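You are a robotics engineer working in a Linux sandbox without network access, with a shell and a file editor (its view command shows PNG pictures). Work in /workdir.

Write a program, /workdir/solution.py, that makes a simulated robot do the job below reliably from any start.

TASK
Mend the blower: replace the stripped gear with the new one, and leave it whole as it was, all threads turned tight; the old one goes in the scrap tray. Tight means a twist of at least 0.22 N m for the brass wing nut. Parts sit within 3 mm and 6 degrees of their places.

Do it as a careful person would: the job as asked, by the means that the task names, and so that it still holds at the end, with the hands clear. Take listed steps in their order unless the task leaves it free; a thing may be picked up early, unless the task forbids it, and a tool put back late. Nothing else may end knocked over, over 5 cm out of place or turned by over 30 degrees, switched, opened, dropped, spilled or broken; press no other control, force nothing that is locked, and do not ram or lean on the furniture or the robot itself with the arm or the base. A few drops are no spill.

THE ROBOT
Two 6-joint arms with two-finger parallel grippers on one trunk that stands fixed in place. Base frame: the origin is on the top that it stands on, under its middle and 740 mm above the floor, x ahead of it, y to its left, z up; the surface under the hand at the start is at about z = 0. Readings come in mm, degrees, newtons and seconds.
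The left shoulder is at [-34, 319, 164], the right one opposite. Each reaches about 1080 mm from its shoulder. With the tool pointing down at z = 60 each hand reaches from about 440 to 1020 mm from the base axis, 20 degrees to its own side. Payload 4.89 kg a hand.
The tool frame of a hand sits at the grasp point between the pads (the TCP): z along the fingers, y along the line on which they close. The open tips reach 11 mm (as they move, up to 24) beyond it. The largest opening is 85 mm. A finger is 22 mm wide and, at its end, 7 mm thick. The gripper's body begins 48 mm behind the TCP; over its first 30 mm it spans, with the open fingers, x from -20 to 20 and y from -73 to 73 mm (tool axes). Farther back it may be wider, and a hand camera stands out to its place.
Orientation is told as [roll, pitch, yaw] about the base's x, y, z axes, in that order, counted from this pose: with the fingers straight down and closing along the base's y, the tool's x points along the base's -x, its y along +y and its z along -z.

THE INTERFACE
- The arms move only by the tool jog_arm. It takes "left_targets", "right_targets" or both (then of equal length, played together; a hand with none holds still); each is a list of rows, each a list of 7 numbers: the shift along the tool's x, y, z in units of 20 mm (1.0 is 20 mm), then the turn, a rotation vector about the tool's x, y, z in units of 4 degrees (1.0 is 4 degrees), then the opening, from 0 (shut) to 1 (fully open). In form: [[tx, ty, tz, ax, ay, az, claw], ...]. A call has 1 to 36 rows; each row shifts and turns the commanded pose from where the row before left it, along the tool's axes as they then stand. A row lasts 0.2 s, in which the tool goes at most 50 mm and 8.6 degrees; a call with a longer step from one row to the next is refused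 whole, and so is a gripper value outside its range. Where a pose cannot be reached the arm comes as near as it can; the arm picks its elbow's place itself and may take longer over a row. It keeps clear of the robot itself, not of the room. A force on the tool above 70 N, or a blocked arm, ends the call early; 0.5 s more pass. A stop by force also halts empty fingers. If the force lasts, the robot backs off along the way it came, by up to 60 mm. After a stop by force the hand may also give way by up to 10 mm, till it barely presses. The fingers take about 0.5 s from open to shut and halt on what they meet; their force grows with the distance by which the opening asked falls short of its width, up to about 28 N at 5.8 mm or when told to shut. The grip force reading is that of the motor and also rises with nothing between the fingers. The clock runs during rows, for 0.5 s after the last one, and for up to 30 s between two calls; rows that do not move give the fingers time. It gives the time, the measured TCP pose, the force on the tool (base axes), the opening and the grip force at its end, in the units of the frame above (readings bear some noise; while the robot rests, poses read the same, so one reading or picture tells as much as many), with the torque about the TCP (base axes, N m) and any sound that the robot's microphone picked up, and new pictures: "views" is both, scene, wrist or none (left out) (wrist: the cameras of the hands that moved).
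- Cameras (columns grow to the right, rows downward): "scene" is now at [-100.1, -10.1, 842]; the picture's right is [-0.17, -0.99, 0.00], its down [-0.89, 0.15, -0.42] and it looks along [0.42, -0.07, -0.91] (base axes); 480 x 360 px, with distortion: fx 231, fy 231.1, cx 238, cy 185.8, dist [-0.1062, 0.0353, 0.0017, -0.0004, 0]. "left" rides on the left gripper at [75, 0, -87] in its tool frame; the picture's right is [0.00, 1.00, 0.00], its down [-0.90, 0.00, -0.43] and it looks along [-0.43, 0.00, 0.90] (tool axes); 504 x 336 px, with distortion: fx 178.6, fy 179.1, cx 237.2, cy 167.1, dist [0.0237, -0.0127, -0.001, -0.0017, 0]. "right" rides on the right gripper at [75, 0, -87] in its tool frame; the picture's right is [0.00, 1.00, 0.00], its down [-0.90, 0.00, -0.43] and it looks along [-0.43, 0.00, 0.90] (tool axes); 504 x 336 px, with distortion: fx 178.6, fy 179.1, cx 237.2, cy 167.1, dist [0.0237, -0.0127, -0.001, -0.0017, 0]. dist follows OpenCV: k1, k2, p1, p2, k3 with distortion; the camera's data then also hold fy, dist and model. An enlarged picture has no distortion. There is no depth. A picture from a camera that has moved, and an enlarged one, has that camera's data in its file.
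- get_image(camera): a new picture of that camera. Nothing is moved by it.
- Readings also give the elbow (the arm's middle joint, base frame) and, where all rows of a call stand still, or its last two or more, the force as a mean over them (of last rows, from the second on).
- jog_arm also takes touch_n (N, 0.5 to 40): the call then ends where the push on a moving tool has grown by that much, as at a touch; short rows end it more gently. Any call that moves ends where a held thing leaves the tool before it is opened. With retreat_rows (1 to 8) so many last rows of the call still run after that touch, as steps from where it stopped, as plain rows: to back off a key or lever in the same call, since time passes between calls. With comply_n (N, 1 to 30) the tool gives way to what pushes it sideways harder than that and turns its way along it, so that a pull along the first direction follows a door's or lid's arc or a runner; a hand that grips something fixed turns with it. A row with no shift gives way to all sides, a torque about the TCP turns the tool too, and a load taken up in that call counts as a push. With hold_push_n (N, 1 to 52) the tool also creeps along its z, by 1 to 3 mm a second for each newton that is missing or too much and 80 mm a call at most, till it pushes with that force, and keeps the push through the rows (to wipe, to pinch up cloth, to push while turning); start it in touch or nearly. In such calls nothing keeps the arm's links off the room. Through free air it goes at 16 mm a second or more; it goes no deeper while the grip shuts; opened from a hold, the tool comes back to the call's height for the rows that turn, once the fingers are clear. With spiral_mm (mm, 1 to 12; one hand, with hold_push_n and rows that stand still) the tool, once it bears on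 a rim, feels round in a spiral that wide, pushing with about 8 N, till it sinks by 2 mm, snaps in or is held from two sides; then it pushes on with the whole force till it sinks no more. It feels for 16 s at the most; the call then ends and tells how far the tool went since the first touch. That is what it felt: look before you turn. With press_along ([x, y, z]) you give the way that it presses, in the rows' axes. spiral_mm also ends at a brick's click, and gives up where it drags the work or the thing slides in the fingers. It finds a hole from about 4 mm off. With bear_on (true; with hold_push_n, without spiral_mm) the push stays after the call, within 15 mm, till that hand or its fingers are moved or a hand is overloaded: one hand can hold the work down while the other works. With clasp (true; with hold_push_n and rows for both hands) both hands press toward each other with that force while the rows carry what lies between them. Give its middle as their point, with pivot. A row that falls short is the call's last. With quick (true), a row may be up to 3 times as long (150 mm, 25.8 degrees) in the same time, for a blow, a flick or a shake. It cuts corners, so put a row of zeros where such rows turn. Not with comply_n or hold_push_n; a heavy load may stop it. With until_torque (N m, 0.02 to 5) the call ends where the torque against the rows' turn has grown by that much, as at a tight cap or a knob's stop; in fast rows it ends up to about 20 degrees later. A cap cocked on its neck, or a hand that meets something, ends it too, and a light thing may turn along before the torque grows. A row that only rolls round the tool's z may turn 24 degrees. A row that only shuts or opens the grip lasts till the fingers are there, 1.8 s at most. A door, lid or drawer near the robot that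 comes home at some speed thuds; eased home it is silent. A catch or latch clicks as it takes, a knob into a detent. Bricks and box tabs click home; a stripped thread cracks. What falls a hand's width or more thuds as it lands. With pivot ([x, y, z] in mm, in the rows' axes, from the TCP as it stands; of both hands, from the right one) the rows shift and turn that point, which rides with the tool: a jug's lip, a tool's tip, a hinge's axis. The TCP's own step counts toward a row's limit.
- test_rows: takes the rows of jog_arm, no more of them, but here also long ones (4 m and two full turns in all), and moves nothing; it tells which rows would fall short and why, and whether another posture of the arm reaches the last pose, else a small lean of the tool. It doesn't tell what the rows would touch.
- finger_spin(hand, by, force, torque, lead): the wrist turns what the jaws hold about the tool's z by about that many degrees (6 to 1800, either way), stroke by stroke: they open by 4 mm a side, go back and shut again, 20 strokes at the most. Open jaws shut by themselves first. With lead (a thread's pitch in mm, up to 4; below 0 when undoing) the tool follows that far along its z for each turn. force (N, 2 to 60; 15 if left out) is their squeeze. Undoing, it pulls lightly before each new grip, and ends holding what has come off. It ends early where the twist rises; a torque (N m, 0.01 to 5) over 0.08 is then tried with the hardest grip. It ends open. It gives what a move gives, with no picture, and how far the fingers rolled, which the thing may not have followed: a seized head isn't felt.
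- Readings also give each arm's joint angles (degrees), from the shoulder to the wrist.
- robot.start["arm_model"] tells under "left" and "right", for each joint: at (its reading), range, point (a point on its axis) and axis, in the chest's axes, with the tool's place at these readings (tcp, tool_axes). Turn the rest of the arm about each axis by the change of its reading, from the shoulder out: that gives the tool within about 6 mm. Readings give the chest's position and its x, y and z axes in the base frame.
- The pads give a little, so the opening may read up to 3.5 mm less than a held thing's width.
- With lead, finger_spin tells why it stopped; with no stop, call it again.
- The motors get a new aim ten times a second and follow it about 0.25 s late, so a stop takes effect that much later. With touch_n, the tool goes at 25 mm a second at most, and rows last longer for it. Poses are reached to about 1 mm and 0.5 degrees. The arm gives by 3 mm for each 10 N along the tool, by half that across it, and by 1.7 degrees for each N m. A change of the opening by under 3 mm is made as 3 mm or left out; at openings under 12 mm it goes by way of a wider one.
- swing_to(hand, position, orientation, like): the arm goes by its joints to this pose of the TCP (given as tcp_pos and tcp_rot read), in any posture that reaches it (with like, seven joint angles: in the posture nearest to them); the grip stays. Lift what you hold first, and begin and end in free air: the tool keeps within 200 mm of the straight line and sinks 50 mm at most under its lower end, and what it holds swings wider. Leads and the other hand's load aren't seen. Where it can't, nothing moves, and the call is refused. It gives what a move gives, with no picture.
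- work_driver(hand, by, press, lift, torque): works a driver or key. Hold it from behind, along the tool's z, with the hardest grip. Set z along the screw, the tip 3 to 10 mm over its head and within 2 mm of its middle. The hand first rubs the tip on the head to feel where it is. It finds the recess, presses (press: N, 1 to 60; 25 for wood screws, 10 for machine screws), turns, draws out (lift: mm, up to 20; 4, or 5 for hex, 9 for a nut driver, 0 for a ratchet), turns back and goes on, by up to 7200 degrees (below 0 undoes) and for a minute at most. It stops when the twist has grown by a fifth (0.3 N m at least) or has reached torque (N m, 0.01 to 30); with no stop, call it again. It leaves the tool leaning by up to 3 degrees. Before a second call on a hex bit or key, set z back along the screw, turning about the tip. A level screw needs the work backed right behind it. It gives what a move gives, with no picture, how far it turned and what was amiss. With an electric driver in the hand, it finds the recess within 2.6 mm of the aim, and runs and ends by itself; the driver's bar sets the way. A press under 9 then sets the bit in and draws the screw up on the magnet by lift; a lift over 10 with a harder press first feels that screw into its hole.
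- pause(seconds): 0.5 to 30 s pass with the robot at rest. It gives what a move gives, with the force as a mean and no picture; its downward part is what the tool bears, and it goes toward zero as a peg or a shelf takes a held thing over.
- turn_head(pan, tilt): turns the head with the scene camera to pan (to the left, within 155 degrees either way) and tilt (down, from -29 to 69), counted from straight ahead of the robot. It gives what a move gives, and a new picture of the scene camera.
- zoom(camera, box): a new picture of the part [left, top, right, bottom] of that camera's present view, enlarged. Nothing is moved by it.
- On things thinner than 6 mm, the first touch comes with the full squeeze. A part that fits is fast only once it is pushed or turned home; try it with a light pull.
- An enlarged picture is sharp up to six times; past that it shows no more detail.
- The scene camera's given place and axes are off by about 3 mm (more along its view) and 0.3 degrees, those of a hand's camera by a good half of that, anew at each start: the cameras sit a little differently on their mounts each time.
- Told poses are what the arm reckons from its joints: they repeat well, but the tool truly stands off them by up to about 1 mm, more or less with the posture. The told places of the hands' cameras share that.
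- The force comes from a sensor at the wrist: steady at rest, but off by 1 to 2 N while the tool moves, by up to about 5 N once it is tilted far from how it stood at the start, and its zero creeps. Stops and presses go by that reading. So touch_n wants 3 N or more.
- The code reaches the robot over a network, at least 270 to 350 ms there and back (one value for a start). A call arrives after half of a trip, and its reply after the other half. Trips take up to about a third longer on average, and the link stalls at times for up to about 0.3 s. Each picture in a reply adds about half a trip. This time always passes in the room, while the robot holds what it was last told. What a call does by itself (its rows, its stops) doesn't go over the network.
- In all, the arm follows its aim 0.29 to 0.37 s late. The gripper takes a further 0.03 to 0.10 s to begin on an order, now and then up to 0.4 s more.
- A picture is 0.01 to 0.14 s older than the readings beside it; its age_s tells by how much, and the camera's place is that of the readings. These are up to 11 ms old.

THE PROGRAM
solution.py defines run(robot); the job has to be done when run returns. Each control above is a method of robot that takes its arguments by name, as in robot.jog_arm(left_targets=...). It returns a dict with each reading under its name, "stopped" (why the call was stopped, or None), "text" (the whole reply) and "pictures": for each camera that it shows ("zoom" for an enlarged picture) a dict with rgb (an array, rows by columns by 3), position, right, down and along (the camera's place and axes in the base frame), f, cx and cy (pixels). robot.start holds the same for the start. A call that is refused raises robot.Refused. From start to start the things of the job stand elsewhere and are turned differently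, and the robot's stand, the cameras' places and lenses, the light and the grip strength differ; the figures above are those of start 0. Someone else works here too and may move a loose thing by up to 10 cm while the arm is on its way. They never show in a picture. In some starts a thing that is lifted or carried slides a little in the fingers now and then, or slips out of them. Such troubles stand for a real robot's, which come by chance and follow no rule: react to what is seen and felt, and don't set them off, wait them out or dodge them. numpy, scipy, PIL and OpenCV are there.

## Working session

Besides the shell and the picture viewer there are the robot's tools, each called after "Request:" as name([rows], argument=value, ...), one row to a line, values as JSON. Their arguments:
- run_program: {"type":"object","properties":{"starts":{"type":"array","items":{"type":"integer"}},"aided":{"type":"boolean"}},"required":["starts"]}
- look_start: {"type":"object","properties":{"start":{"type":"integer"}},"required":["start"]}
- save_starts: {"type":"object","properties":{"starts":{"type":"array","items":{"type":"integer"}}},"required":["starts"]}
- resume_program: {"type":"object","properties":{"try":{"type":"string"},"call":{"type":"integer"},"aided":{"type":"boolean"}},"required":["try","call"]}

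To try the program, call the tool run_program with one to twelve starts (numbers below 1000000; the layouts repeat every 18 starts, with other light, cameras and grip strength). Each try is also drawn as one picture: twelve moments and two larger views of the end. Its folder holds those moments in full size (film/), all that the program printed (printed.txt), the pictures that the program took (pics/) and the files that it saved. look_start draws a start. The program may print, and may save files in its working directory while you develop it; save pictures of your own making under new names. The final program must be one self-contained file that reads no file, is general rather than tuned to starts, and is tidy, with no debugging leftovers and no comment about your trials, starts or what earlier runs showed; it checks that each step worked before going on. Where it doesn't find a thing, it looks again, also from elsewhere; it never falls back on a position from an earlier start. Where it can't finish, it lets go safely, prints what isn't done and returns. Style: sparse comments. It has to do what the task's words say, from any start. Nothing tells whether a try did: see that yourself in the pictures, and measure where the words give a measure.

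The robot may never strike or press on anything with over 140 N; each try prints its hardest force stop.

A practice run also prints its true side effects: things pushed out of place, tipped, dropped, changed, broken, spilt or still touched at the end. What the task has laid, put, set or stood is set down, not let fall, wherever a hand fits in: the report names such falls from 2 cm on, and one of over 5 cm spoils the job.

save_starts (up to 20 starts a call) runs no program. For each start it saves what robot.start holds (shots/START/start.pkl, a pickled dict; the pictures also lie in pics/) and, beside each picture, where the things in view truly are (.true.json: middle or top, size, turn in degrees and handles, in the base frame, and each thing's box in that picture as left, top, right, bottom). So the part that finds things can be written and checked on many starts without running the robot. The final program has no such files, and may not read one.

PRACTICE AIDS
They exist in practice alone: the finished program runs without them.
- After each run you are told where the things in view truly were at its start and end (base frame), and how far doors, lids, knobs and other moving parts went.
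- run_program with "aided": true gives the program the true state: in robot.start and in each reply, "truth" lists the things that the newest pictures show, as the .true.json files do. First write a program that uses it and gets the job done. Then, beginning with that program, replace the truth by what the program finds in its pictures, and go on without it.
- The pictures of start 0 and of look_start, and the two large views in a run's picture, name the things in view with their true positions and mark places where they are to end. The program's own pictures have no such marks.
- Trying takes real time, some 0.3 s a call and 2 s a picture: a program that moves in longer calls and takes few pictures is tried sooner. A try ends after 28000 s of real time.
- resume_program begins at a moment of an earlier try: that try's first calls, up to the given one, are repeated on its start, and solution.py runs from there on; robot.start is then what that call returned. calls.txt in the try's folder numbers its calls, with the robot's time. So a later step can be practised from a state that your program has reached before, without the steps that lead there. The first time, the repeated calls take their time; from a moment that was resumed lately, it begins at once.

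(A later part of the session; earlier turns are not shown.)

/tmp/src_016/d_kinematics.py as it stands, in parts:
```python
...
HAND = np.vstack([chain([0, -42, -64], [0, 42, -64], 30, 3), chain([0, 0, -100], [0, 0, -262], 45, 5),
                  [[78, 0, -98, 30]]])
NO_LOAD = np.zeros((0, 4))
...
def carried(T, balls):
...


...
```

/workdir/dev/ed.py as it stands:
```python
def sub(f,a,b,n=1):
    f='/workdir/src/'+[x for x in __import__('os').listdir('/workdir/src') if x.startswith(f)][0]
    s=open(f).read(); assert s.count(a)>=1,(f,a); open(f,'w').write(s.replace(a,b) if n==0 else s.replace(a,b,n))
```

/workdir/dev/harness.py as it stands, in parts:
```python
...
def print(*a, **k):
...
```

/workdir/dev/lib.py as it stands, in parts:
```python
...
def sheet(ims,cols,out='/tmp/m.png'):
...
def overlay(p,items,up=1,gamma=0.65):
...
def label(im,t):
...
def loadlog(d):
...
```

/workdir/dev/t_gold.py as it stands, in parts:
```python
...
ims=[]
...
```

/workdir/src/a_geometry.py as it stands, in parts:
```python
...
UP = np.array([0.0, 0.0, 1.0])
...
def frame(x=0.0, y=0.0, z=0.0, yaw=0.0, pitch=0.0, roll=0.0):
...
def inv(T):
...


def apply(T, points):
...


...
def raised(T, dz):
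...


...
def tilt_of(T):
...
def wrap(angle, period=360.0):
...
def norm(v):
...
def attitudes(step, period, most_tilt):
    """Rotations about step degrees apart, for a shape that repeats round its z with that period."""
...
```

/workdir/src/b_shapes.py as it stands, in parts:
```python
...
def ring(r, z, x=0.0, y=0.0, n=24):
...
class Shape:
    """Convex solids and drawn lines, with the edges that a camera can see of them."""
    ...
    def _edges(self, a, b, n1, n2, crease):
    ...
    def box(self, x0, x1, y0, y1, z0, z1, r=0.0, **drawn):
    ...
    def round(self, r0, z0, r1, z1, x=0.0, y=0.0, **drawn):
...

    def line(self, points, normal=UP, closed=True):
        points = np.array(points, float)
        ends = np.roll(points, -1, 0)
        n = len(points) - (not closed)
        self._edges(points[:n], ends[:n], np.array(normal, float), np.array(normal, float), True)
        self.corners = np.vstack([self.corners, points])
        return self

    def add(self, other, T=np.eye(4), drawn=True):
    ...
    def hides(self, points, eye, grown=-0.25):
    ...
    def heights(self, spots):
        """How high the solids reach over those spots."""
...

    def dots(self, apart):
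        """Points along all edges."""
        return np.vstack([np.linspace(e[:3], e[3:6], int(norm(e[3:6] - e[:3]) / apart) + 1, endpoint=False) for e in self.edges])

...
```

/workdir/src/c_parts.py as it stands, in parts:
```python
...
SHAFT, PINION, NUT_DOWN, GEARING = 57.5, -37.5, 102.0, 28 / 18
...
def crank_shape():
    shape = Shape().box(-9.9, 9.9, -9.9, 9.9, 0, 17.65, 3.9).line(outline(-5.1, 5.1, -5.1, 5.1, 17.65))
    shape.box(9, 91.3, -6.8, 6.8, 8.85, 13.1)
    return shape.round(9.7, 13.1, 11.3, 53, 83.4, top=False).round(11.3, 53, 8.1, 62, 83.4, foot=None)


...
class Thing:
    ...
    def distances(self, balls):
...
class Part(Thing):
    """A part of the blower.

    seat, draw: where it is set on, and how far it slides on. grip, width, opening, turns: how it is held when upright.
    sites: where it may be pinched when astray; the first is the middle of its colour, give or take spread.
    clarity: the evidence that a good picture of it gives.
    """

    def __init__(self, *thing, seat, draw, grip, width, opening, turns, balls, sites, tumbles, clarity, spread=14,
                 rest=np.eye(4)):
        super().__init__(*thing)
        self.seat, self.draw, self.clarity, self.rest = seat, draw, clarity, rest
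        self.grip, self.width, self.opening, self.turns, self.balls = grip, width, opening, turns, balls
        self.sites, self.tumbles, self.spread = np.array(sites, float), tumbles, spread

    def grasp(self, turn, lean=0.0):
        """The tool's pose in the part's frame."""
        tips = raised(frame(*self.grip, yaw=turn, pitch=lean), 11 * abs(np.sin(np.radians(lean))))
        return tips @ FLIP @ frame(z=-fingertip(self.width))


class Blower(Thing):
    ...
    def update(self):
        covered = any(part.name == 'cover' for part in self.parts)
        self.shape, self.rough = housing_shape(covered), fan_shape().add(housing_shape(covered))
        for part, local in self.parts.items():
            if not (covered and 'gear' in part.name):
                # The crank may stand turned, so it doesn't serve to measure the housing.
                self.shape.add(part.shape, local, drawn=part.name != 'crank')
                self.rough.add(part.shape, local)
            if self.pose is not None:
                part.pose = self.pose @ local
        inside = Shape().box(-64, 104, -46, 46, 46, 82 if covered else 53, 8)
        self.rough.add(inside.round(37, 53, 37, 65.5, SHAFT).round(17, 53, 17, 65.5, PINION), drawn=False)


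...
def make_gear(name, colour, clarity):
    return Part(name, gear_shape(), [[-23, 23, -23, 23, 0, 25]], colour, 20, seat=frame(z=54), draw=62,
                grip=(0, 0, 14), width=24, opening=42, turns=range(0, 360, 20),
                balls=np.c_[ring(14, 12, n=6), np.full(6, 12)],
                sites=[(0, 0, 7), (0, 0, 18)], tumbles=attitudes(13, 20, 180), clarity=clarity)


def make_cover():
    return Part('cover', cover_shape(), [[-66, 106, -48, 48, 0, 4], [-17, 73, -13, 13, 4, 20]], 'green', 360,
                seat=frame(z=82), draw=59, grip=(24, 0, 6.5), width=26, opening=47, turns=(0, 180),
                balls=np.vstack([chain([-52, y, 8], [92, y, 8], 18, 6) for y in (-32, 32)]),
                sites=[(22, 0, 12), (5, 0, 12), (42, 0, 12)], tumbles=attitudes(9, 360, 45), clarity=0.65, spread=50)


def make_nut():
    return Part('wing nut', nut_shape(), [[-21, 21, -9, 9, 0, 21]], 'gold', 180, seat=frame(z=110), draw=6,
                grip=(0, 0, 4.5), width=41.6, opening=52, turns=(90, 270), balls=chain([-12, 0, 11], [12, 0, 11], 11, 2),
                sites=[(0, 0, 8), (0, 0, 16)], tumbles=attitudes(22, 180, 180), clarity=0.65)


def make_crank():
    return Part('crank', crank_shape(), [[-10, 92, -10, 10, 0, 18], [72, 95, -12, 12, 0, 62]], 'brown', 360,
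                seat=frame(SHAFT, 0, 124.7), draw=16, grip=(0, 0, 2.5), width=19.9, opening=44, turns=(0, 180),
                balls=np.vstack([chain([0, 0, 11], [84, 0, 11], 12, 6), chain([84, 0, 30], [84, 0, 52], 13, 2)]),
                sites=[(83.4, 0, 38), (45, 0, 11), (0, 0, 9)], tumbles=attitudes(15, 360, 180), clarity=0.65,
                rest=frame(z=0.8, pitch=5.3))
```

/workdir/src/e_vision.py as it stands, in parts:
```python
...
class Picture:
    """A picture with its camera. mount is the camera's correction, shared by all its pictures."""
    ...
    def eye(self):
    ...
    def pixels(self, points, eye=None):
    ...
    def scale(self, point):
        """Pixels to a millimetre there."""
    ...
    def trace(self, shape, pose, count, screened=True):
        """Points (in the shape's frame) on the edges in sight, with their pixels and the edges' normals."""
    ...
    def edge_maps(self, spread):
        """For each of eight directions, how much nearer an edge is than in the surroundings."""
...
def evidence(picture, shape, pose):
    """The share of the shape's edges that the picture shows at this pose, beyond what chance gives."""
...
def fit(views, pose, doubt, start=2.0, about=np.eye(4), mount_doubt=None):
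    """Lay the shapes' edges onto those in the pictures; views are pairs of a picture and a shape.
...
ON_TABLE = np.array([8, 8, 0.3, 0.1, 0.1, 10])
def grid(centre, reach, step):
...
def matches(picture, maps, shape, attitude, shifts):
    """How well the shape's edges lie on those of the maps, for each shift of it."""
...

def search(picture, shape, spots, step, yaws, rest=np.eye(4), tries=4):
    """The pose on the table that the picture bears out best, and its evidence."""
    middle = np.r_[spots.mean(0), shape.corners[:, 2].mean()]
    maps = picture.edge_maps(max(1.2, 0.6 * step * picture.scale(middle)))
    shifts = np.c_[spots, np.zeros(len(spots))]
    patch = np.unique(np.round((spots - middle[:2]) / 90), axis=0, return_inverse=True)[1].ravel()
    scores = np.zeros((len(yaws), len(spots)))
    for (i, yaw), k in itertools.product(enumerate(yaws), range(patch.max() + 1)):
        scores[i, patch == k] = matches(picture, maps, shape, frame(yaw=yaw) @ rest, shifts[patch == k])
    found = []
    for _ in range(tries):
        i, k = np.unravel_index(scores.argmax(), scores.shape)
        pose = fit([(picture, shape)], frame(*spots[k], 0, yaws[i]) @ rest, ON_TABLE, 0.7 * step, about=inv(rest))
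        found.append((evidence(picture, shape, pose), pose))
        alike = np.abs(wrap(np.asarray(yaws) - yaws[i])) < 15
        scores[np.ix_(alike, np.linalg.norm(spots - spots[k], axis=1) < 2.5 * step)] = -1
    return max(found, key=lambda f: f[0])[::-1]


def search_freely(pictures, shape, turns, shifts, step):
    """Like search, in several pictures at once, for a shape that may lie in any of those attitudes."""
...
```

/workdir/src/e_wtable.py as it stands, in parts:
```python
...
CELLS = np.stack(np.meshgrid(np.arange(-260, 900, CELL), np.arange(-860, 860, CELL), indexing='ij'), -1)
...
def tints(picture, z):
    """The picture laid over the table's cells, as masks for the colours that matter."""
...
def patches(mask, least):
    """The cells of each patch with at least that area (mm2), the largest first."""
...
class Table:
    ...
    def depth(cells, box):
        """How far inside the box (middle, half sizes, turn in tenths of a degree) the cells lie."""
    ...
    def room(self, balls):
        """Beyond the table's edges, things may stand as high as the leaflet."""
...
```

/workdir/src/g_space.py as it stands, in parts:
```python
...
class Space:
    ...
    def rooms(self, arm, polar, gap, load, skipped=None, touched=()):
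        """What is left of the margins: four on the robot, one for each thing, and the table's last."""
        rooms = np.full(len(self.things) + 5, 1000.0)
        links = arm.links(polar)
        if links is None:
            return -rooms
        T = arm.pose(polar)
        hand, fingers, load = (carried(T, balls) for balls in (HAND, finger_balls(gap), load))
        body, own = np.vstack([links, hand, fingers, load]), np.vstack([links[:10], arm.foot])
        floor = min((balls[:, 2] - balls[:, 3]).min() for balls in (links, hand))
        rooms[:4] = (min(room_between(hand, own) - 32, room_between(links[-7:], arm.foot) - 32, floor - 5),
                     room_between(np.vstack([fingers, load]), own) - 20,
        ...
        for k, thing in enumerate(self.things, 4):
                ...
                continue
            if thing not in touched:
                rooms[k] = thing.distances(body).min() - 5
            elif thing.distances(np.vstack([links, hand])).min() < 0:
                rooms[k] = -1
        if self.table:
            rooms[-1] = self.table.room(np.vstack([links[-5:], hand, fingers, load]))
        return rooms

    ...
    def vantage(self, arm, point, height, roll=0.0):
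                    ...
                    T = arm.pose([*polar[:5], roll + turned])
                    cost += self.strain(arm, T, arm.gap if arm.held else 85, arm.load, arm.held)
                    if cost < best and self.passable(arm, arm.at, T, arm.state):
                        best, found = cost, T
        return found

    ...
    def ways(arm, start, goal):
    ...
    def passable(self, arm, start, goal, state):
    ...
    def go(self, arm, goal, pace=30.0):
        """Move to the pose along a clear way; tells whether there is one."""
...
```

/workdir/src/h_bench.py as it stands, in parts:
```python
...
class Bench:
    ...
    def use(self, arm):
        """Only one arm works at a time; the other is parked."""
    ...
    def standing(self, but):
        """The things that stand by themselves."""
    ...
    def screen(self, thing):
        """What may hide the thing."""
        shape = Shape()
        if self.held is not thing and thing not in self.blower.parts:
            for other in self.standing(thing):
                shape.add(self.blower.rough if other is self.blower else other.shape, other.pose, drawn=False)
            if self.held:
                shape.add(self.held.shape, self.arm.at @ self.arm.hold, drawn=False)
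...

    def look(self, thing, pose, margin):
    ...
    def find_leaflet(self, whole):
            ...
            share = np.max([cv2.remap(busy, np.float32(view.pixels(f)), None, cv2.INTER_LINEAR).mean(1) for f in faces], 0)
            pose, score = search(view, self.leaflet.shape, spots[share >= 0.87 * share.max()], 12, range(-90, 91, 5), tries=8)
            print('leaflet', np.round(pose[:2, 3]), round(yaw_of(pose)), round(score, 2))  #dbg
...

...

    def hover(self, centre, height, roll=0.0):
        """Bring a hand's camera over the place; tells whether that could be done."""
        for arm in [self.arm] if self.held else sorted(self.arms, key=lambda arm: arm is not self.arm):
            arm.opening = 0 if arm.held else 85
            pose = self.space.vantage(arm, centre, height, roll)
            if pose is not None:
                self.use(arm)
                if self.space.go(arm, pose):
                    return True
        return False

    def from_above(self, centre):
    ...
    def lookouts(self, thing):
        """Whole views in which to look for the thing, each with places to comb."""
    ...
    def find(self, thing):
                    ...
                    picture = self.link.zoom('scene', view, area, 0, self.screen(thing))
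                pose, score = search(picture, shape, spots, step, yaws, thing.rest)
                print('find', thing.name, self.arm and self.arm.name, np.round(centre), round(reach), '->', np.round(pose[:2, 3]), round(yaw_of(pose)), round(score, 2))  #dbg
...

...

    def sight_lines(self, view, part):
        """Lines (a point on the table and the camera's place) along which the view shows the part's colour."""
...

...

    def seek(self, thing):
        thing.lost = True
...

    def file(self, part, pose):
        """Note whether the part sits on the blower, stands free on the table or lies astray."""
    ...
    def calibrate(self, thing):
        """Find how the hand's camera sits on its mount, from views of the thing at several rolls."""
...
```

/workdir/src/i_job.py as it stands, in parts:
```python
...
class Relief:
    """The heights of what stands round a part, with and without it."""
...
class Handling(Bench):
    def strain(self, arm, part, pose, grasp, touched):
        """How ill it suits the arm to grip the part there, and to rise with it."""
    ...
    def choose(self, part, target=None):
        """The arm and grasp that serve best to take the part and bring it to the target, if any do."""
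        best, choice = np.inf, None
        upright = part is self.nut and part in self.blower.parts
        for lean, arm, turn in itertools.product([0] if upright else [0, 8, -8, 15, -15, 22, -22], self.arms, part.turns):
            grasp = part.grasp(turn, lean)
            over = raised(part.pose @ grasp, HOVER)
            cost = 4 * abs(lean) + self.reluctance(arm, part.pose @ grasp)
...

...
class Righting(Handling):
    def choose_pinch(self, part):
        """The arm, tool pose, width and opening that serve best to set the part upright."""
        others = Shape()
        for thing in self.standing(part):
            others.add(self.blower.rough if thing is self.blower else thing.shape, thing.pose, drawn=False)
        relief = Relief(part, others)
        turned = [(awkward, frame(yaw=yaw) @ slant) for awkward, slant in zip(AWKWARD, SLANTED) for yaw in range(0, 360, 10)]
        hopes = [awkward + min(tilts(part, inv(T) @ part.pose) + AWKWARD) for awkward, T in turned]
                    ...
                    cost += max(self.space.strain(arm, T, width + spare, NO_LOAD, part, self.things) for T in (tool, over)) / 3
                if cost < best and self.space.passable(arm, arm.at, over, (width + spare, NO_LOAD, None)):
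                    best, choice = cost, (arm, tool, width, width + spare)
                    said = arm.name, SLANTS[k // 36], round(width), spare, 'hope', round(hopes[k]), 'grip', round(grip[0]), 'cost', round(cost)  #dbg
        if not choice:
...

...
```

```bash
cd /workdir && sed -n '/pinched crank 22.4/,$p' runs/018_start16/dbg.txt | cut -c1-180 | head -30; cd dev; cat > /tmp/v1.py <<'EOF'
import sys; sys.path.insert(0,'/workdir/dev')
from lib import *
L=loadlog(sys.argv[1]); ims=[]
for a in sys.argv[2:]:
    lo,hi=(map(int,a.split('-')) if '-' in a else (int(a),int(a)))
    for n in range(lo,hi+1):
        name,k,r=L[n]
        if isinstance(r,dict):
            for c,p in (r.get('pictures') or {}).items():
                im=p['rgb']; ims.append(label((255*(im/max(np.percentile(im,99.5),1)).clip(0,1)**0.65).astype(np.uint8)[...,::-1],f'{n} {c}'))
sheet(ims,3)
EOF
python /tmp/v1.py 018_start16 301-311 389-399; python - <<'EOF'
from lib import *
L=loadlog('018_start16')
for n in range(383,391):
    name,k,r=L[n]
    if isinstance(r,dict) and 'right_tcp_pos' in r: print(n,name,len(k.get('right_targets',[])),np.array(r['right_tcp_pos']),np.array(r['right_tcp_rot']),r['right_finger_gap'],np.array(r['right_ft_force']),r['stopped'])
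EOF
```

```text
[474 1572s]   pinched crank 22.4 22.0 [-2.   0.3  2.5] [-0.77  0.06 -1.03 -0.32 -0.1  -0.06]
[476 1577s]   go left [440. -65. 140.] [ 24. 475. 147.  42. -17. -73.] 2 69
[478 1589s]   laid crank -5.9
[481 1593s]   go left [400. -80. 290.] [ 43. 590. 368.  -0.   0.  -0.] 2 290
[484 1596s]   go left [450. -83. 178.] [ 40. 622. 256.  -0.   0. -80.] 2 291
[487 1600s]   go left [450. -83. 178.] [ 40. 622. 256.  -0.   0.  80.] 2 178
[489 1607s]     ranks [0.5  0.5  0.5  0.5  0.5  0.5  0.5  0.5  0.19 0.5  0.23 0.   0.5  0.   0.   0.   0.   0.18 0.5  0.   0.5  0.   0.1  0.14]
[489 1607s] inspect crank [460. -88.   0.] -> [403. -84.  31.] tilt 5 0.5
[489 1607s] truth crank err [152.9 164.8 -66.4] {'centre': [250.0, -249.0, 97.0], 'size': [74.0, 74.0, 86.0], 'yaw': -34.0, 'tilt': 0, 'foot_top_z': [54.0, 141.0]}
[489 1607s] file crank seated False stands True free True [  -5.  195. -122.   -2.    5.   38.]
[489 1607s] choose crank blower ('left', 0, 0, 2)
[490 1607s]   go left [361. -86. 113.] [ 44. 584. 190.   4.   4.  47.] 2 178
[492 1629s]   sight crank [ 0.67  0.42  0.34 -0.01 -0.03  0.02] 0.62
[496 1637s]   sight crank [ 0.06  0.01  0.02 -0.    0.01 -0.01] 0.56
[498 1642s]   gripped crank 20.0 [-0.5 -0.2 -0.3] [ 0.03 -0.05  0.01] [-0.21  0.24  0.35  0.1  -0.08 -0.06]
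[500 1644s]   held crank [ 0.32 -0.13 -1.45 -0.01  0.5   0.15] 0.62 0 0 0 20.0
[501 1644s]   go left [ 251. -249.  236.] [ 63. 680. 314.  -0.  -0.  28.] 2 236
[503 1648s]   held crank [-0.11 -0.07  0.03 -0.03  0.3  -0.08] 0.61 0 0 0 20.0
[504 1648s]   sight blower [-0.25  0.11 -0.24 -0.05  0.01 -0.03] 0.63
[507 1659s]   lowered crank 0.57 [-0.6 -0.3  0.2] [-0.01 -0.1   0.04] [-0.25 -0.21 -0.56  0.01  0.03  0.02]
[510 1663s]   sight blower [-0.18 -0.02 -0.12  0.02  0.01  0.06] 0.66
[511 1663s]   on blower crank [ 0.17  0.17  0.13 -0.41  2.19  1.45] 0.68
[511 1663s] The blower is mended.
[512 1663s]   go left [ 36. 254. 685.] [ 45. 100. 763.  -0.   0.  -0.] 2 685
[513 1670s] real 2124 cpu 482
383 jog_arm 36 [ 435.6 -508.3  353.3] [ 20.9 -12.    3.5] 36.7 [-1.3  0.1  0.6] None
384 jog_arm 27 [377.6 -59.3 112.5] [ -0.1 -37.3 130.2] 36.7 [0.6 0.  1.3] None
385 jog_arm 2 [378.6 -59.3 112.6] [ -0.1 -37.3 130.2] 36.7 [ 0.4 -0.1  1.1] None
386 jog_arm 30 [377.8 -59.5  28.2] [ -0.1 -37.3 130.2] 36.7 [0.4 0.1 1.4] None
387 jog_arm 1 [377.9 -59.5  28.4] [ -0.1 -37.3 130.2] 22.0 [0.6 0.2 1.6] None
388 jog_arm 18 [378.1 -59.2  69.1] [  0.1 -37.4 130. ] 0.0 [ 0.3 -0.4  1.1] stopped in row 9 (right hand): the held thing left the tool; the commanded pose is now the measured one
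389 jog_arm 1 [378.1 -59.2  69.1] [  0.2 -37.5 130. ] 9.9 [ 0.5 -0.5  1.3] None
390 jog_arm 18 [378.9 -59.5 153.9] [  0.2 -37.5 130. ] 9.9 [ 0.7 -0.3  1.4] None
```

View /tmp/m.png

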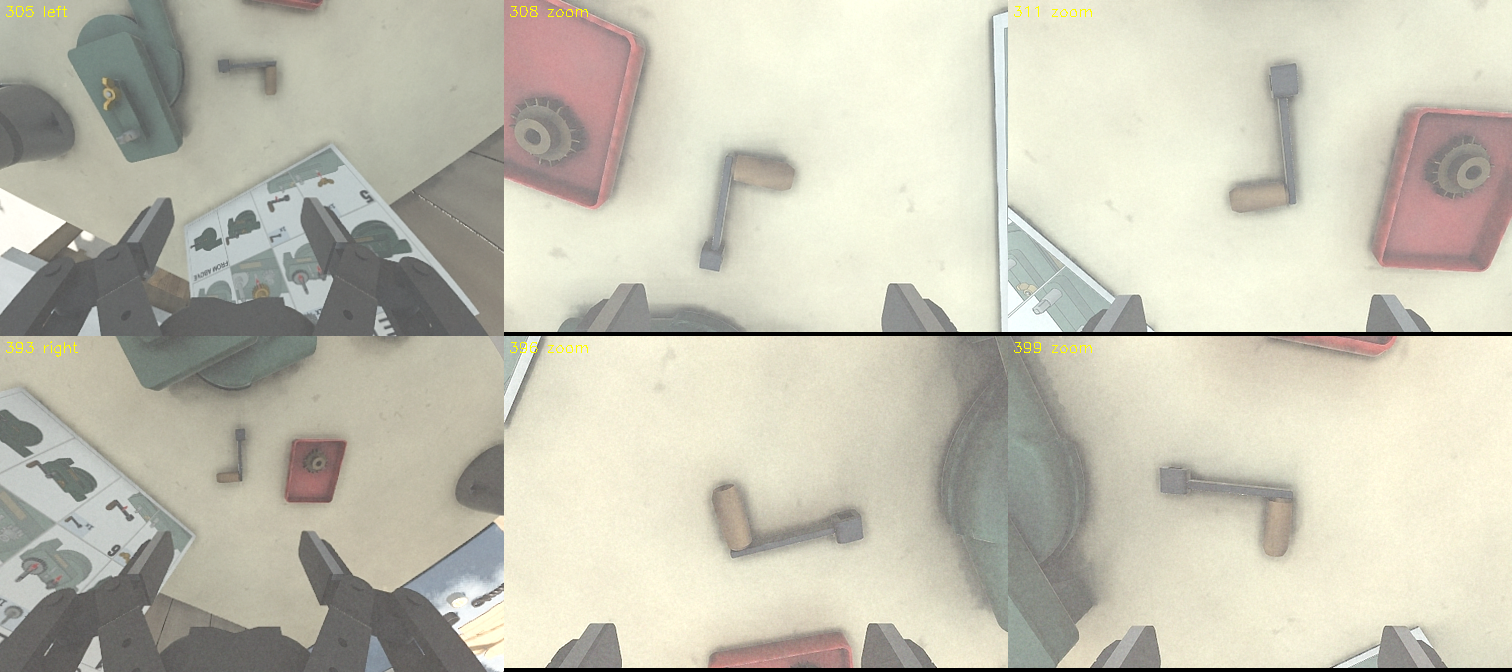

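```bash
cd /workdir && grep mount runs/018_start16/dbg.txt; cd dev; cat > /tmp/t1.py <<'EOF'
import sys,re; sys.path.insert(0,'/workdir/dev')
from lib import *
L=loadlog('018_start16')
M={m[1]:np.array(m[2].split(),float) for m in re.finditer(r'mount (\w+) \[([^\]]*)\]',open('/workdir/runs/018_start16/dbg.txt').read())}
part=make_crank(); ims=[]
for ns,arm,c in (((308,311),'left',(371,-51)),((396,399),'right',(382,-67))):
    pics=[Picture(L[n][2]['pictures']['zoom'],M.get(arm,np.zeros(6)).copy()) for n in ns]
    shifts=np.array([[*s,z] for z in np.arange(5,60,4.5) for s in grid(np.array(c,float),14,3)])
    t0=time.time()
    pose,score=search_freely(pics,part.shape,[T@frame(*-part.sites[0]) for T in part.tumbles],shifts,3)
    print(score,apply(pose,part.sites),tilt_of(pose),time.time()-t0)
    ims+=[overlay(p,[(part.shape,pose)],2)[150:600,250:850] for p in pics]
    for _ in range(3): pose=fit([(p,part.shape) for p in pics],pose,[5,5,5,10,10,10],4,frame(*part.middle),mount_doubt=[3,3,3,.25,.25,.25])
    print('  with mount',[evidence(p,part.shape,pose) for p in pics],apply(pose,part.sites),tilt_of(pose),pics[0].mount)
sheet(ims,2)
EOF
python /tmp/t1.py
```

```text
[20 39s] mount left [-0.06 -0.93  1.42  0.04  0.    0.01] [0.39, 0.55, 0.41] [ 202.73 -215.41    0.96] -34.62 0.03
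[271 686s]   stroke 180 [ 0.2  1.3 -0.1] [-0.05 -0.03 -0.11] [ 203.  -214.7  129.8] 41.6 stopped in row 24 (left hand): the torque grew by the amount asked; the commanded pose is now the measured one
    ranks [0.3  0.31 0.3  0.3  0.28 0.27 0.22 0.22 0.25 0.26 0.24 0.27 0.23 0.26 0.18 0.31 0.3  0.12 0.3  0.26 0.28 0.16 0.28 0.27]
0.3052626649376815 [[369.07 -49.33  18.98]
 [322.89 -57.51  16.88]
 [289.81 -87.99  14.46]] 89.92318692505876 11.514402866363525
  with mount [0.3537132552420096, 0.17331054308964994] [[368.82 -49.89  16.72]
 [322.64 -58.23  15.43]
 [289.61 -88.82  13.89]] 90.06375381023915 [ 1.26  0.08 -0.18  0.19 -0.18 -0.08]
    ranks [0.18 0.16 0.15 0.   0.   0.15 0.22 0.   0.2  0.19 0.15 0.16 0.16 0.23 0.16 0.15 0.   0.16 0.15 0.12 0.14 0.23 0.   0.13]
0.233098204746858 [[377.23 -64.96  15.8 ]
 [330.3  -65.75  16.41]
 [292.76 -90.63  16.9 ]] 90.4478759119236 12.337765216827393
  with mount [0.33649233767774267, 0.18725320991749483] [[377.94 -66.5    3.68]
 [331.98 -68.81  12.96]
 [294.7  -94.07  14.05]] 109.28664570639373 [-0.21 -3.19 -2.   -0.07  0.2   0.07]
```

View /tmp/m.png

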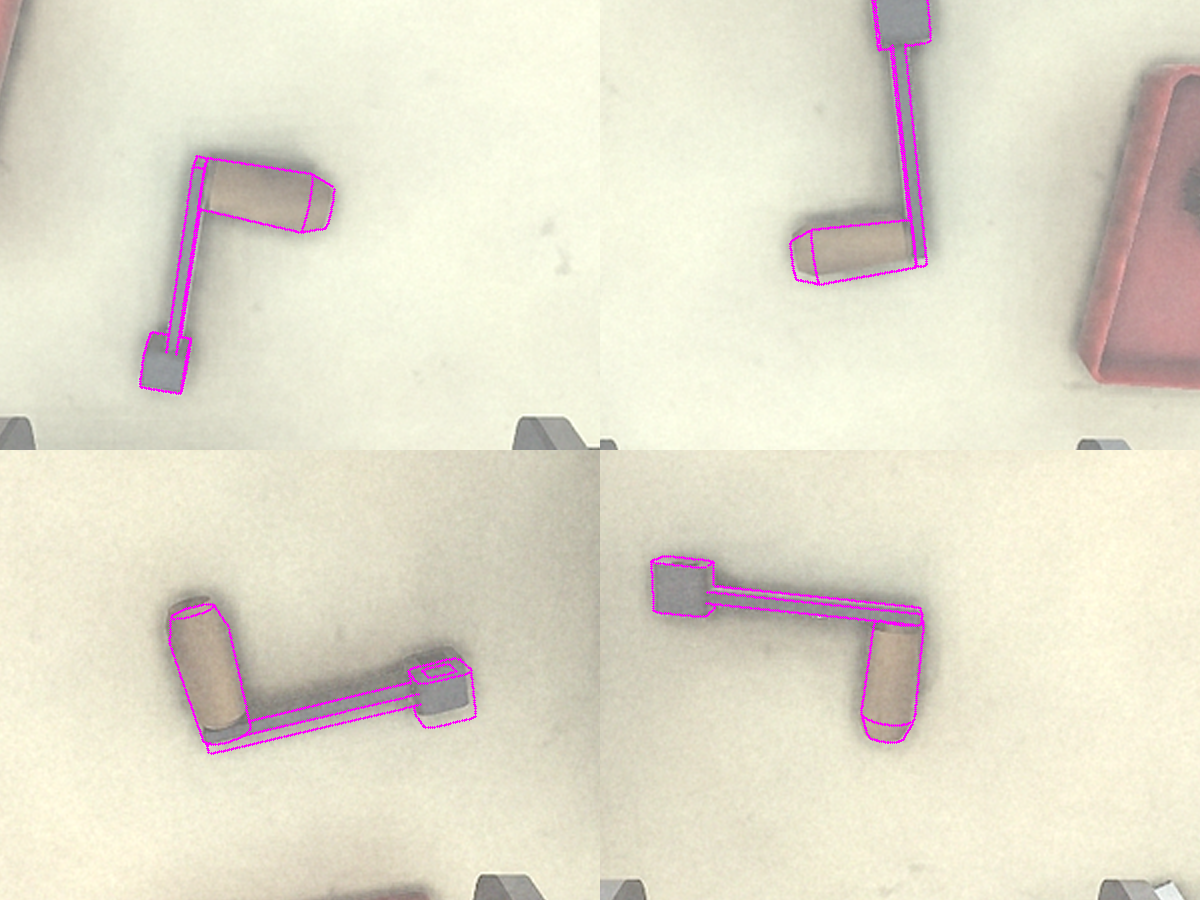

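```bash
cd /workdir/dev; cat > /tmp/t2.py <<'EOF'
import sys,re; sys.path.insert(0,'/workdir/dev')
from lib import *
L=loadlog('018_start16')
M={m[1]:np.array(m[2].split(),float) for m in re.finditer(r'mount (\w+) \[([^\]]*)\]',open('/workdir/runs/018_start16/dbg.txt').read())}
part=make_crank(); ims=[]
for ns,arm,c in (((308,311),'left',(371,-51)),((396,399),'right',(382,-67))):
  for n in ns:
    p=Picture(L[n][2]['pictures']['zoom'],M.get(arm,np.zeros(6)).copy())
    out=[search(p,part.shape,grid(np.array(c,float),20,3),3,np.arange(0,360,5),frame(z=10.5,roll=r)@frame(-83.4,0,-38)) for r in (90,-90)]
    pose,s=max(out,key=lambda o:o[1]); print(n,[round(o[1],2) for o in out],apply(pose,part.sites).ravel())
    # rectify on the crank's x-z plane
    X,Z=np.meshgrid(np.arange(-18,105,.2),np.arange(70,-8,-.2))
    uv=p.pixels(apply(pose,np.dstack([X,0*X,Z]))).astype(np.float32)
    im=cv2.remap(p.rgb,uv,None,cv2.INTER_CUBIC); im=np.ascontiguousarray((255*(im/np.percentile(im,99.5)).clip(0,1)**0.8).astype(np.uint8)[...,::-1])
    pts,_,_=p.trace(part.shape,pose,500); eye=apply(inv(pose),p.eye[:3,3]); q=pts+(eye-pts)*(pts[:,1]/(pts[:,1]-eye[1]))[:,None]
    for x,_,z in q: cv2.circle(im,(int((x+18)*5),int((70-z)*5)),0,(255,0,255),-1)
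    ims.append(im)
sheet(ims,2)
EOF
python /tmp/t2.py
```

```text
308 [0.34, 0.14] [367.54 -51.1   10.55 321.29 -59.15  10.55 288.05 -89.54  10.55]
311 [0.26, 0.1] [368.31 -49.74  10.61 322.06 -57.78  10.61 288.82 -88.17  10.62]
396 [0.31, 0.11] [379.   -66.04  10.61 332.07 -67.29  10.62 294.77 -92.54  10.63]
399 [0.22, 0.12] [377.25 -66.79  10.61 330.32 -67.51  10.61 292.73 -92.34  10.62]
```

View /tmp/m.png

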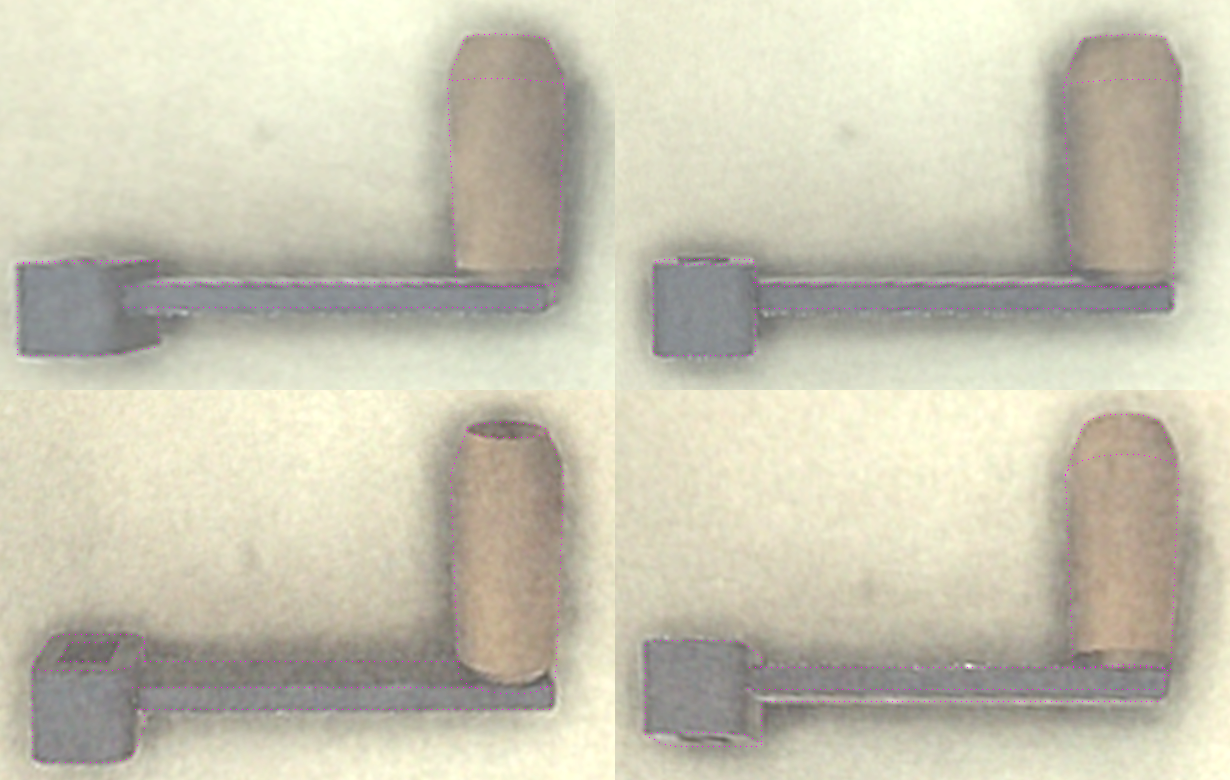

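```bash
cd /workdir && cat > /tmp/e4.py <<'EOF'
import sys; sys.path.insert(0,'/workdir/dev')
from ed import sub
sub('b_','''    def line(self, points''','''    def barrel(self, profile, x):
        """A smooth round body, from its radii and heights."""
        for k, (low, high) in enumerate(zip(profile, profile[1:])):
            self.round(*low, *high, x, foot=None if k else True, top=True if high is profile[-1] else None)
            if k:
                rim = ring(*low, x)
                self._edges(rim, np.roll(rim, -1, 0), self.solids[-2][:-2, :3], self.solids[-1][:-2, :3], False)
        return self

    def line(self, points''')
sub('b_','''    def dots(self, apart):''','''    def depth(self, points):
        """How deep the points reach into the solids or the table; below zero, they keep off by about that much."""
        return max([-points[:, 2].min(), *((planes[:, 3] - points @ planes[:, :3].T).min(1).max() for planes in self.solids)])

    def dots(self, apart):''')
sub('c_','''    shape.box(9, 91.3, -6.8, 6.8, 8.85, 13.1)
    return shape.round(9.7, 13.1, 11.3, 53, 83.4, top=False).round(11.3, 53, 8.1, 62, 83.4, foot=None)
''','''    return shape.box(9, 91.3, -6.8, 6.8, 7.4, 13.1).barrel([(9.3, 15), (11, 36), (10.9, 53), (8.1, 62)], 83.4)
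''')
sub('c_','''        inside = Shape().box(-64, 104, -46, 46, 46, 82 if covered else 53, 8)
        self.rough.add(inside.round(37, 53, 37, 65.5, SHAFT).round(17, 53, 17, 65.5, PINION), drawn=False)
''','''        inside = Shape().box(-64, 104, -46, 46, 40, 82 if covered else 53, 8)
        self.rough.add(inside.round(35, 53, 35, 65.5, SHAFT).round(15, 53, 15, 65.5, PINION), drawn=False)
''')
sub('c_','''    sites: where it may be pinched when astray; the first is the middle of its colour, give or take spread.
''','''    sites: where it may be pinched when astray; the first is the middle of its colour, give or take spread.
    rolls: the other ways in which it can lie on the table. tumbles: how it may lie on other things.
''')
sub('c_','''balls, sites, tumbles, clarity, spread=14,
                 rest=np.eye(4)):''','''balls, sites, rolls, tumbles, clarity,
                 spread=14, rest=np.eye(4)):''')
sub('c_','''        self.sites, self.tumbles, self.spread = np.array(sites, float), tumbles, spread
''','''        self.sites, self.tumbles, self.spread = np.array(sites, float), tumbles, spread
        self.lies = [rest, *(raised(T, -apply(T, self.shape.corners)[:, 2].min()) for T in (frame(roll=r) for r in rolls))]
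''')
sub('c_','''sites=[(0, 0, 7), (0, 0, 18)], tumbles''','''sites=[(0, 0, 7), (0, 0, 18)], rolls=(90, 132, 180), tumbles''')
sub('c_','''(42, 0, 12)], tumbles''','''(42, 0, 12)], rolls=(), tumbles''')
sub('c_','''(0, 0, 16)], tumbles''','''(0, 0, 16)], rolls=(-105, 180), tumbles''')
sub('c_','''(0, 0, 9)], tumbles=attitudes(15, 360, 180), clarity=0.65,
                rest''','''(0, 0, 9)], rolls=(90, -90), tumbles=attitudes(15, 360, 180),
                clarity=0.65, rest''')
sub('c_','''rolls=(), tumbles=attitudes(9, 360, 45), clarity=0.65, spread=50)''','''rolls=(), tumbles=attitudes(9, 360, 45), clarity=0.65,
                spread=50)''')

s=open('/workdir/src/e_vision.py').read()
a=s.index('def search(picture')
s=s[:a]+'''def search(pictures, shape, spots, step, yaws, rest=np.eye(4), tries=4):
    """The pose on the table that the pictures bear out best, and its evidence."""
    middle = np.r_[spots.mean(0), apply(rest, shape.corners)[:, 2].mean()]
    shifts = np.c_[spots, np.zeros(len(spots))]
    patch = np.unique(np.round((spots - middle[:2]) / 90), axis=0, return_inverse=True)[1].ravel()
    scores = np.zeros((len(yaws), len(spots)))
    for picture in pictures:
        maps = picture.edge_maps(max(1.2, 0.6 * step * picture.scale(middle)))
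        for (i, yaw), k in itertools.product(enumerate(yaws), range(patch.max() + 1)):
            scores[i, patch == k] += matches(picture, maps, shape, frame(yaw=yaw) @ rest, shifts[patch == k])
    found = []
    for _ in range(tries):
        i, k = np.unravel_index(scores.argmax(), scores.shape)
        pose = fit([(picture, shape) for picture in pictures], frame(*spots[k], 0, yaws[i]) @ rest, ON_TABLE, 0.7 * step,
                   about=inv(rest))
        found.append((pose, np.mean([evidence(picture, shape, pose) for picture in pictures])))
        alike = np.abs(wrap(np.asarray(yaws) - yaws[i])) < 15
        scores[np.ix_(alike, np.linalg.norm(spots - spots[k], axis=1) < 2.5 * step)] = -2
    return max(found, key=lambda one: one[1])


def search_freely(pictures, shape, turns, shifts, step):
    """Likely poses, with their evidence, of a shape that may be turned in any of those ways."""
    maps = [picture.edge_maps(max(1.2, 0.6 * step * picture.scale(shifts.mean(0)))) for picture in pictures]
    leads = []
    for attitude in turns:
        above = shifts[shifts[:, 2] + apply(attitude, shape.corners)[:, 2].min() > -2 * step]
        if len(above):
            scores = sum(matches(picture, one, shape, attitude, above) for picture, one in zip(pictures, maps))
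            leads.append((scores.max(), frame(*above[scores.argmax()]) @ attitude))
    views, about = [(picture, shape) for picture in pictures], frame(*shape.corners.mean(0))
    for _, pose in sorted(leads, key=lambda lead: -lead[0])[:24]:
        for start in (step, step / 2):
            pose = fit(views, pose, [5, 5, 5, 10, 10, 10], start, about)
        yield pose, np.mean([evidence(picture, shape, pose) for picture in pictures])
'''
open('/workdir/src/e_vision.py','w').write(s)
sub('h_','search(view, ','search([view], ',0)
sub('h_','search(picture, ','search([picture], ',0)

sub('g_','''            if thing not in touched:
                rooms[k] = thing.distances(body).min() - 5
            elif thing.distances(np.vstack([links, hand])).min() < 0:
                rooms[k] = -1
''','''            distances = thing.distances(body)
            rooms[k] = distances[:len(links)].min() - 15
            if thing not in touched:
                rooms[k] = min(rooms[k], distances.min() - 5)
            elif distances[len(links):][:len(hand)].min() < 0:
                rooms[k] = -1
''')
sub('g_','''                    cost += self.strain(arm, T, arm.gap if arm.held else 85, arm.load, arm.held)
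''','''                    cost += self.strain(arm, T, arm.gap if arm.held else 85, arm.load, arm.held)
                    cost += 3 * max(0, -self.table.room(carried(T, HAND))) if self.table else 0
''')

s=open('/workdir/src/h_bench.py').read()
a=s.index('    def sight_lines('); b=s.index('    def seek(')
s=s[:a]+'''    def surroundings(self, part, but=()):
        shape = Shape()
        for thing in self.standing(part):
            if thing not in but:
                shape.add(self.blower.rough if thing is self.blower else thing.shape, thing.pose, drawn=False)
        return shape

    def sight_lines(self, view, part):
        """Lines (a point on the table and the camera's place) along which the view shows the part's colour."""
        known = self.surroundings(part, but=[self.tray] if part is self.cover else [self.tray, self.blower])
        for other in self.blower.parts if part is not self.cover else ():
            if other.colour != 'green':
                known.add(other.shape, other.pose, drawn=False)
        eye = view.eye[:3, 3]
        mask = tints(view, 0)[part.colour] & (self.space.table.within > 0)
        mask[mask] = ~known.hides(np.c_[CELLS[mask], np.zeros(mask.sum())], eye, grown=6)
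        return [(np.r_[CELLS[patch].mean(0), 0], eye) for patch in patches(mask, part.spread ** 2 / 2.5)[:5]]

    def judge(self, part, pictures, line):
        """The pose along the line that the pictures bear out best and that something supports, with its evidence."""
        step, found = max(3, part.spread / 7), []
        for lie in part.lies:
            site = apply(lie, part.sites[0])
            spots = grid(line[np.abs(line[:, 2] - site[2]).argmin()], part.spread + 10, step)
            yaws = np.arange(0, part.period if abs(lie[2, 2]) > 0.9 else 360, 5)
            found.append(search(pictures, part.shape, spots, step, yaws, frame(*-site[:2]) @ lie))
        shifts = np.array([[*spot, point[2]] for point in line for spot in grid(point, part.spread, step)])
        turns = [T @ frame(*-part.sites[0]) for T in part.tumbles]
        found += [(pose, 0.85 * score) for pose, score in search_freely(pictures, part.shape, turns, shifts, step)]
        around, dots = self.surroundings(part), part.shape.dots(3)
        misfits = [max(0, abs(around.depth(apply(pose, dots))) - 2.5) / 4.5 for pose, _ in found]
        print('    ranks', ' '.join(f'{s:.2f}/{tilt_of(p):.0f}/{m:.1f}' for (p, s), m in zip(found[:12], misfits)))  #dbg
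        return max(((pose, score * np.exp(-misfit ** 2)) for (pose, score), misfit in zip(found, misfits)), key=lambda one: one[1])

    def inspect(self, part, foot, eye):
        """Look from two sides for the part, lying anyhow along that line. Gives its pose and the evidence."""
        line = foot + np.outer(np.arange(5, 150, max(4.5, part.spread / 5)), (eye - foot) / eye[2])
        line = line[(line[:, 2] < 60) | (self.blower.distances(np.c_[line, np.zeros(len(line))]) < 60)]
        reach = part.spread + np.linalg.norm(part.shape.corners - part.sites[0], axis=1).max()
        area = np.vstack([ring(reach, z, x, y, n=8) for x, y, z in line[[0, -1]]])
        pictures = []
        for roll in (-80, 80):
            if self.hover(line.mean(0), line[-1, 2] + 50 + 0.6 * reach, roll, exact=True):
                pictures.append(self.arm.look(area, 0, self.screen(part)))
        if not pictures:
            return part.pose, 0.0
        pose, score = self.judge(part, pictures, line)
        return pose, score * (0.2 + 0.4 * len(pictures))

    def find_fallen(self, part):
        """Look for a part that may lie in any attitude, on the table or on other things; near where it fell first."""
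        fell = np.r_[part.fell[:2], 0]
        best, found, tried = 0.0, None, []
        for count, (view, _) in enumerate(self.lookouts(part)):
            lines = [*(self.sight_lines(view, part) if view else ()), (fell, fell + 1000 * UP)]
            for foot, eye in sorted(lines, key=lambda line: norm(line[0] - fell) + 110 * (line[0] is fell)):
                away = norm(foot - fell)
                if away < 200 + 100 * count and all(norm(foot - other) > part.spread for other in tried):
                    tried.append(foot)
                    pose, score = self.inspect(part, foot, eye)
                    print('inspect', part.name, np.round(foot), round(away), '->', np.round(apply(pose, part.middle)), 'tilt', round(tilt_of(pose)), round(score, 2))  #dbg
                    best, found = max((best, found), (score / (1 + (away / 600) ** 2), pose), key=lambda one: one[0])
                    if best > 0.55 * part.clarity:
                        break
            if best > max(0.55 - 0.08 * count, 0.3) * part.clarity:
                self.file(part, found)
                return True
        return False

'''+s[b:]
open('/workdir/src/h_bench.py','w').write(s)
sub('h_','''    def hover(self, centre, height, roll=0.0):
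        """Bring a hand's camera over the place; tells whether that could be done."""
        for arm in [self.arm] if self.held else sorted(self.arms, key=lambda arm: arm is not self.arm):
''','''    def hover(self, centre, height, roll=0.0, exact=False):
        """Bring a hand's camera over the place, calibrated if exact; tells whether that could be done."""
        for arm in [self.arm] if self.held else sorted(self.arms, key=lambda arm: (not arm.calibrated, arm is not self.arm)):
''')
sub('h_','''                self.use(arm)
                if self.space.go(arm, pose):
''','''                self.use(arm)
                if exact and not arm.calibrated and not self.held:
                    self.calibrate(self.blower)
                if self.space.go(arm, pose):
''')
sub('h_','''        if self.held is not thing and thing not in self.blower.parts:
            for other in self.standing(thing):
                shape.add(self.blower.rough if other is self.blower else other.shape, other.pose, drawn=False)
            if self.held:''','''        if self.held is not thing and thing not in self.blower.parts:
            shape = self.surroundings(thing)
            if self.held:''')
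sub('i_','''        others = Shape()
        for thing in self.standing(part):
            others.add(self.blower.rough if thing is self.blower else thing.shape, thing.pose, drawn=False)
        relief = Relief(part, others)
''','''        relief = Relief(part, self.surroundings(part))
''')
sub('i_','''        best, choice = np.inf, None
        for k, site, x, spare in itertools.product(np.argsort(hopes), apply(part.pose, part.sites), (0, -7, 7), (13, 7)):
            if hopes[k] + 25 > best:
                break
''','''        best, choice, blocked = np.inf, None, 0
        for k, site, x, spare in itertools.product(np.argsort(hopes), apply(part.pose, part.sites), (0, -7, 7), (13, 7)):
            if hopes[k] + 25 > best or blocked > 40:
                break
''')
sub('i_','''                if cost < best and self.space.passable(arm, arm.at, over, (width + spare, NO_LOAD, None)):
                    best, choice = cost, (arm, tool, width, width + spare)
''','''                if cost < best and not self.space.passable(arm, arm.at, over, (width + spare, NO_LOAD, None)):
                    blocked += 1
                elif cost < best:
                    best, choice = cost, (arm, tool, width, width + spare)
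''')
EOF
python /tmp/e4.py; grep -n "fell\|astray" src/*.py
```

```text
src/c_parts.py:99:        self.pose, self.lost, self.astray = None, False, False
src/c_parts.py:114:    sites: where it may be pinched when astray; the first is the middle of its colour, give or take spread.
src/f_arm.py:119:        raise Stuck(f'the {self.name} hand did not arrive: {stopped or "it fell short"}')
src/h_bench.py:164:                    thing.astray = False
src/h_bench.py:230:        """Look for a part that may lie in any attitude, on the table or on other things; near where it fell first."""
src/h_bench.py:231:        fell = np.r_[part.fell[:2], 0]
src/h_bench.py:234:            lines = [*(self.sight_lines(view, part) if view else ()), (fell, fell + 1000 * UP)]
src/h_bench.py:235:            for foot, eye in sorted(lines, key=lambda line: norm(line[0] - fell) + 110 * (line[0] is fell)):
src/h_bench.py:236:                away = norm(foot - fell)
src/h_bench.py:255:            searches.insert(0 if thing.astray else 1, self.find_fallen)
src/h_bench.py:261:        """Note whether the part sits on the blower, stands free on the table or lies astray."""
src/h_bench.py:268:        part.astray = not (seated or stands)
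src/i_job.py:217:                part.pose, part.astray = pose, blind
src/i_job.py:341:            if not part.astray:
src/i_job.py:519:            thing.astray |= thing in self.blower.parts or thing in self.parts and repeated
src/i_job.py:521:            self.held.pose, self.held.lost, self.held.astray = self.arm.at @ self.arm.hold, True, True
src/i_job.py:530:            if part.astray and not self.held and not self.scrapped(part):
```

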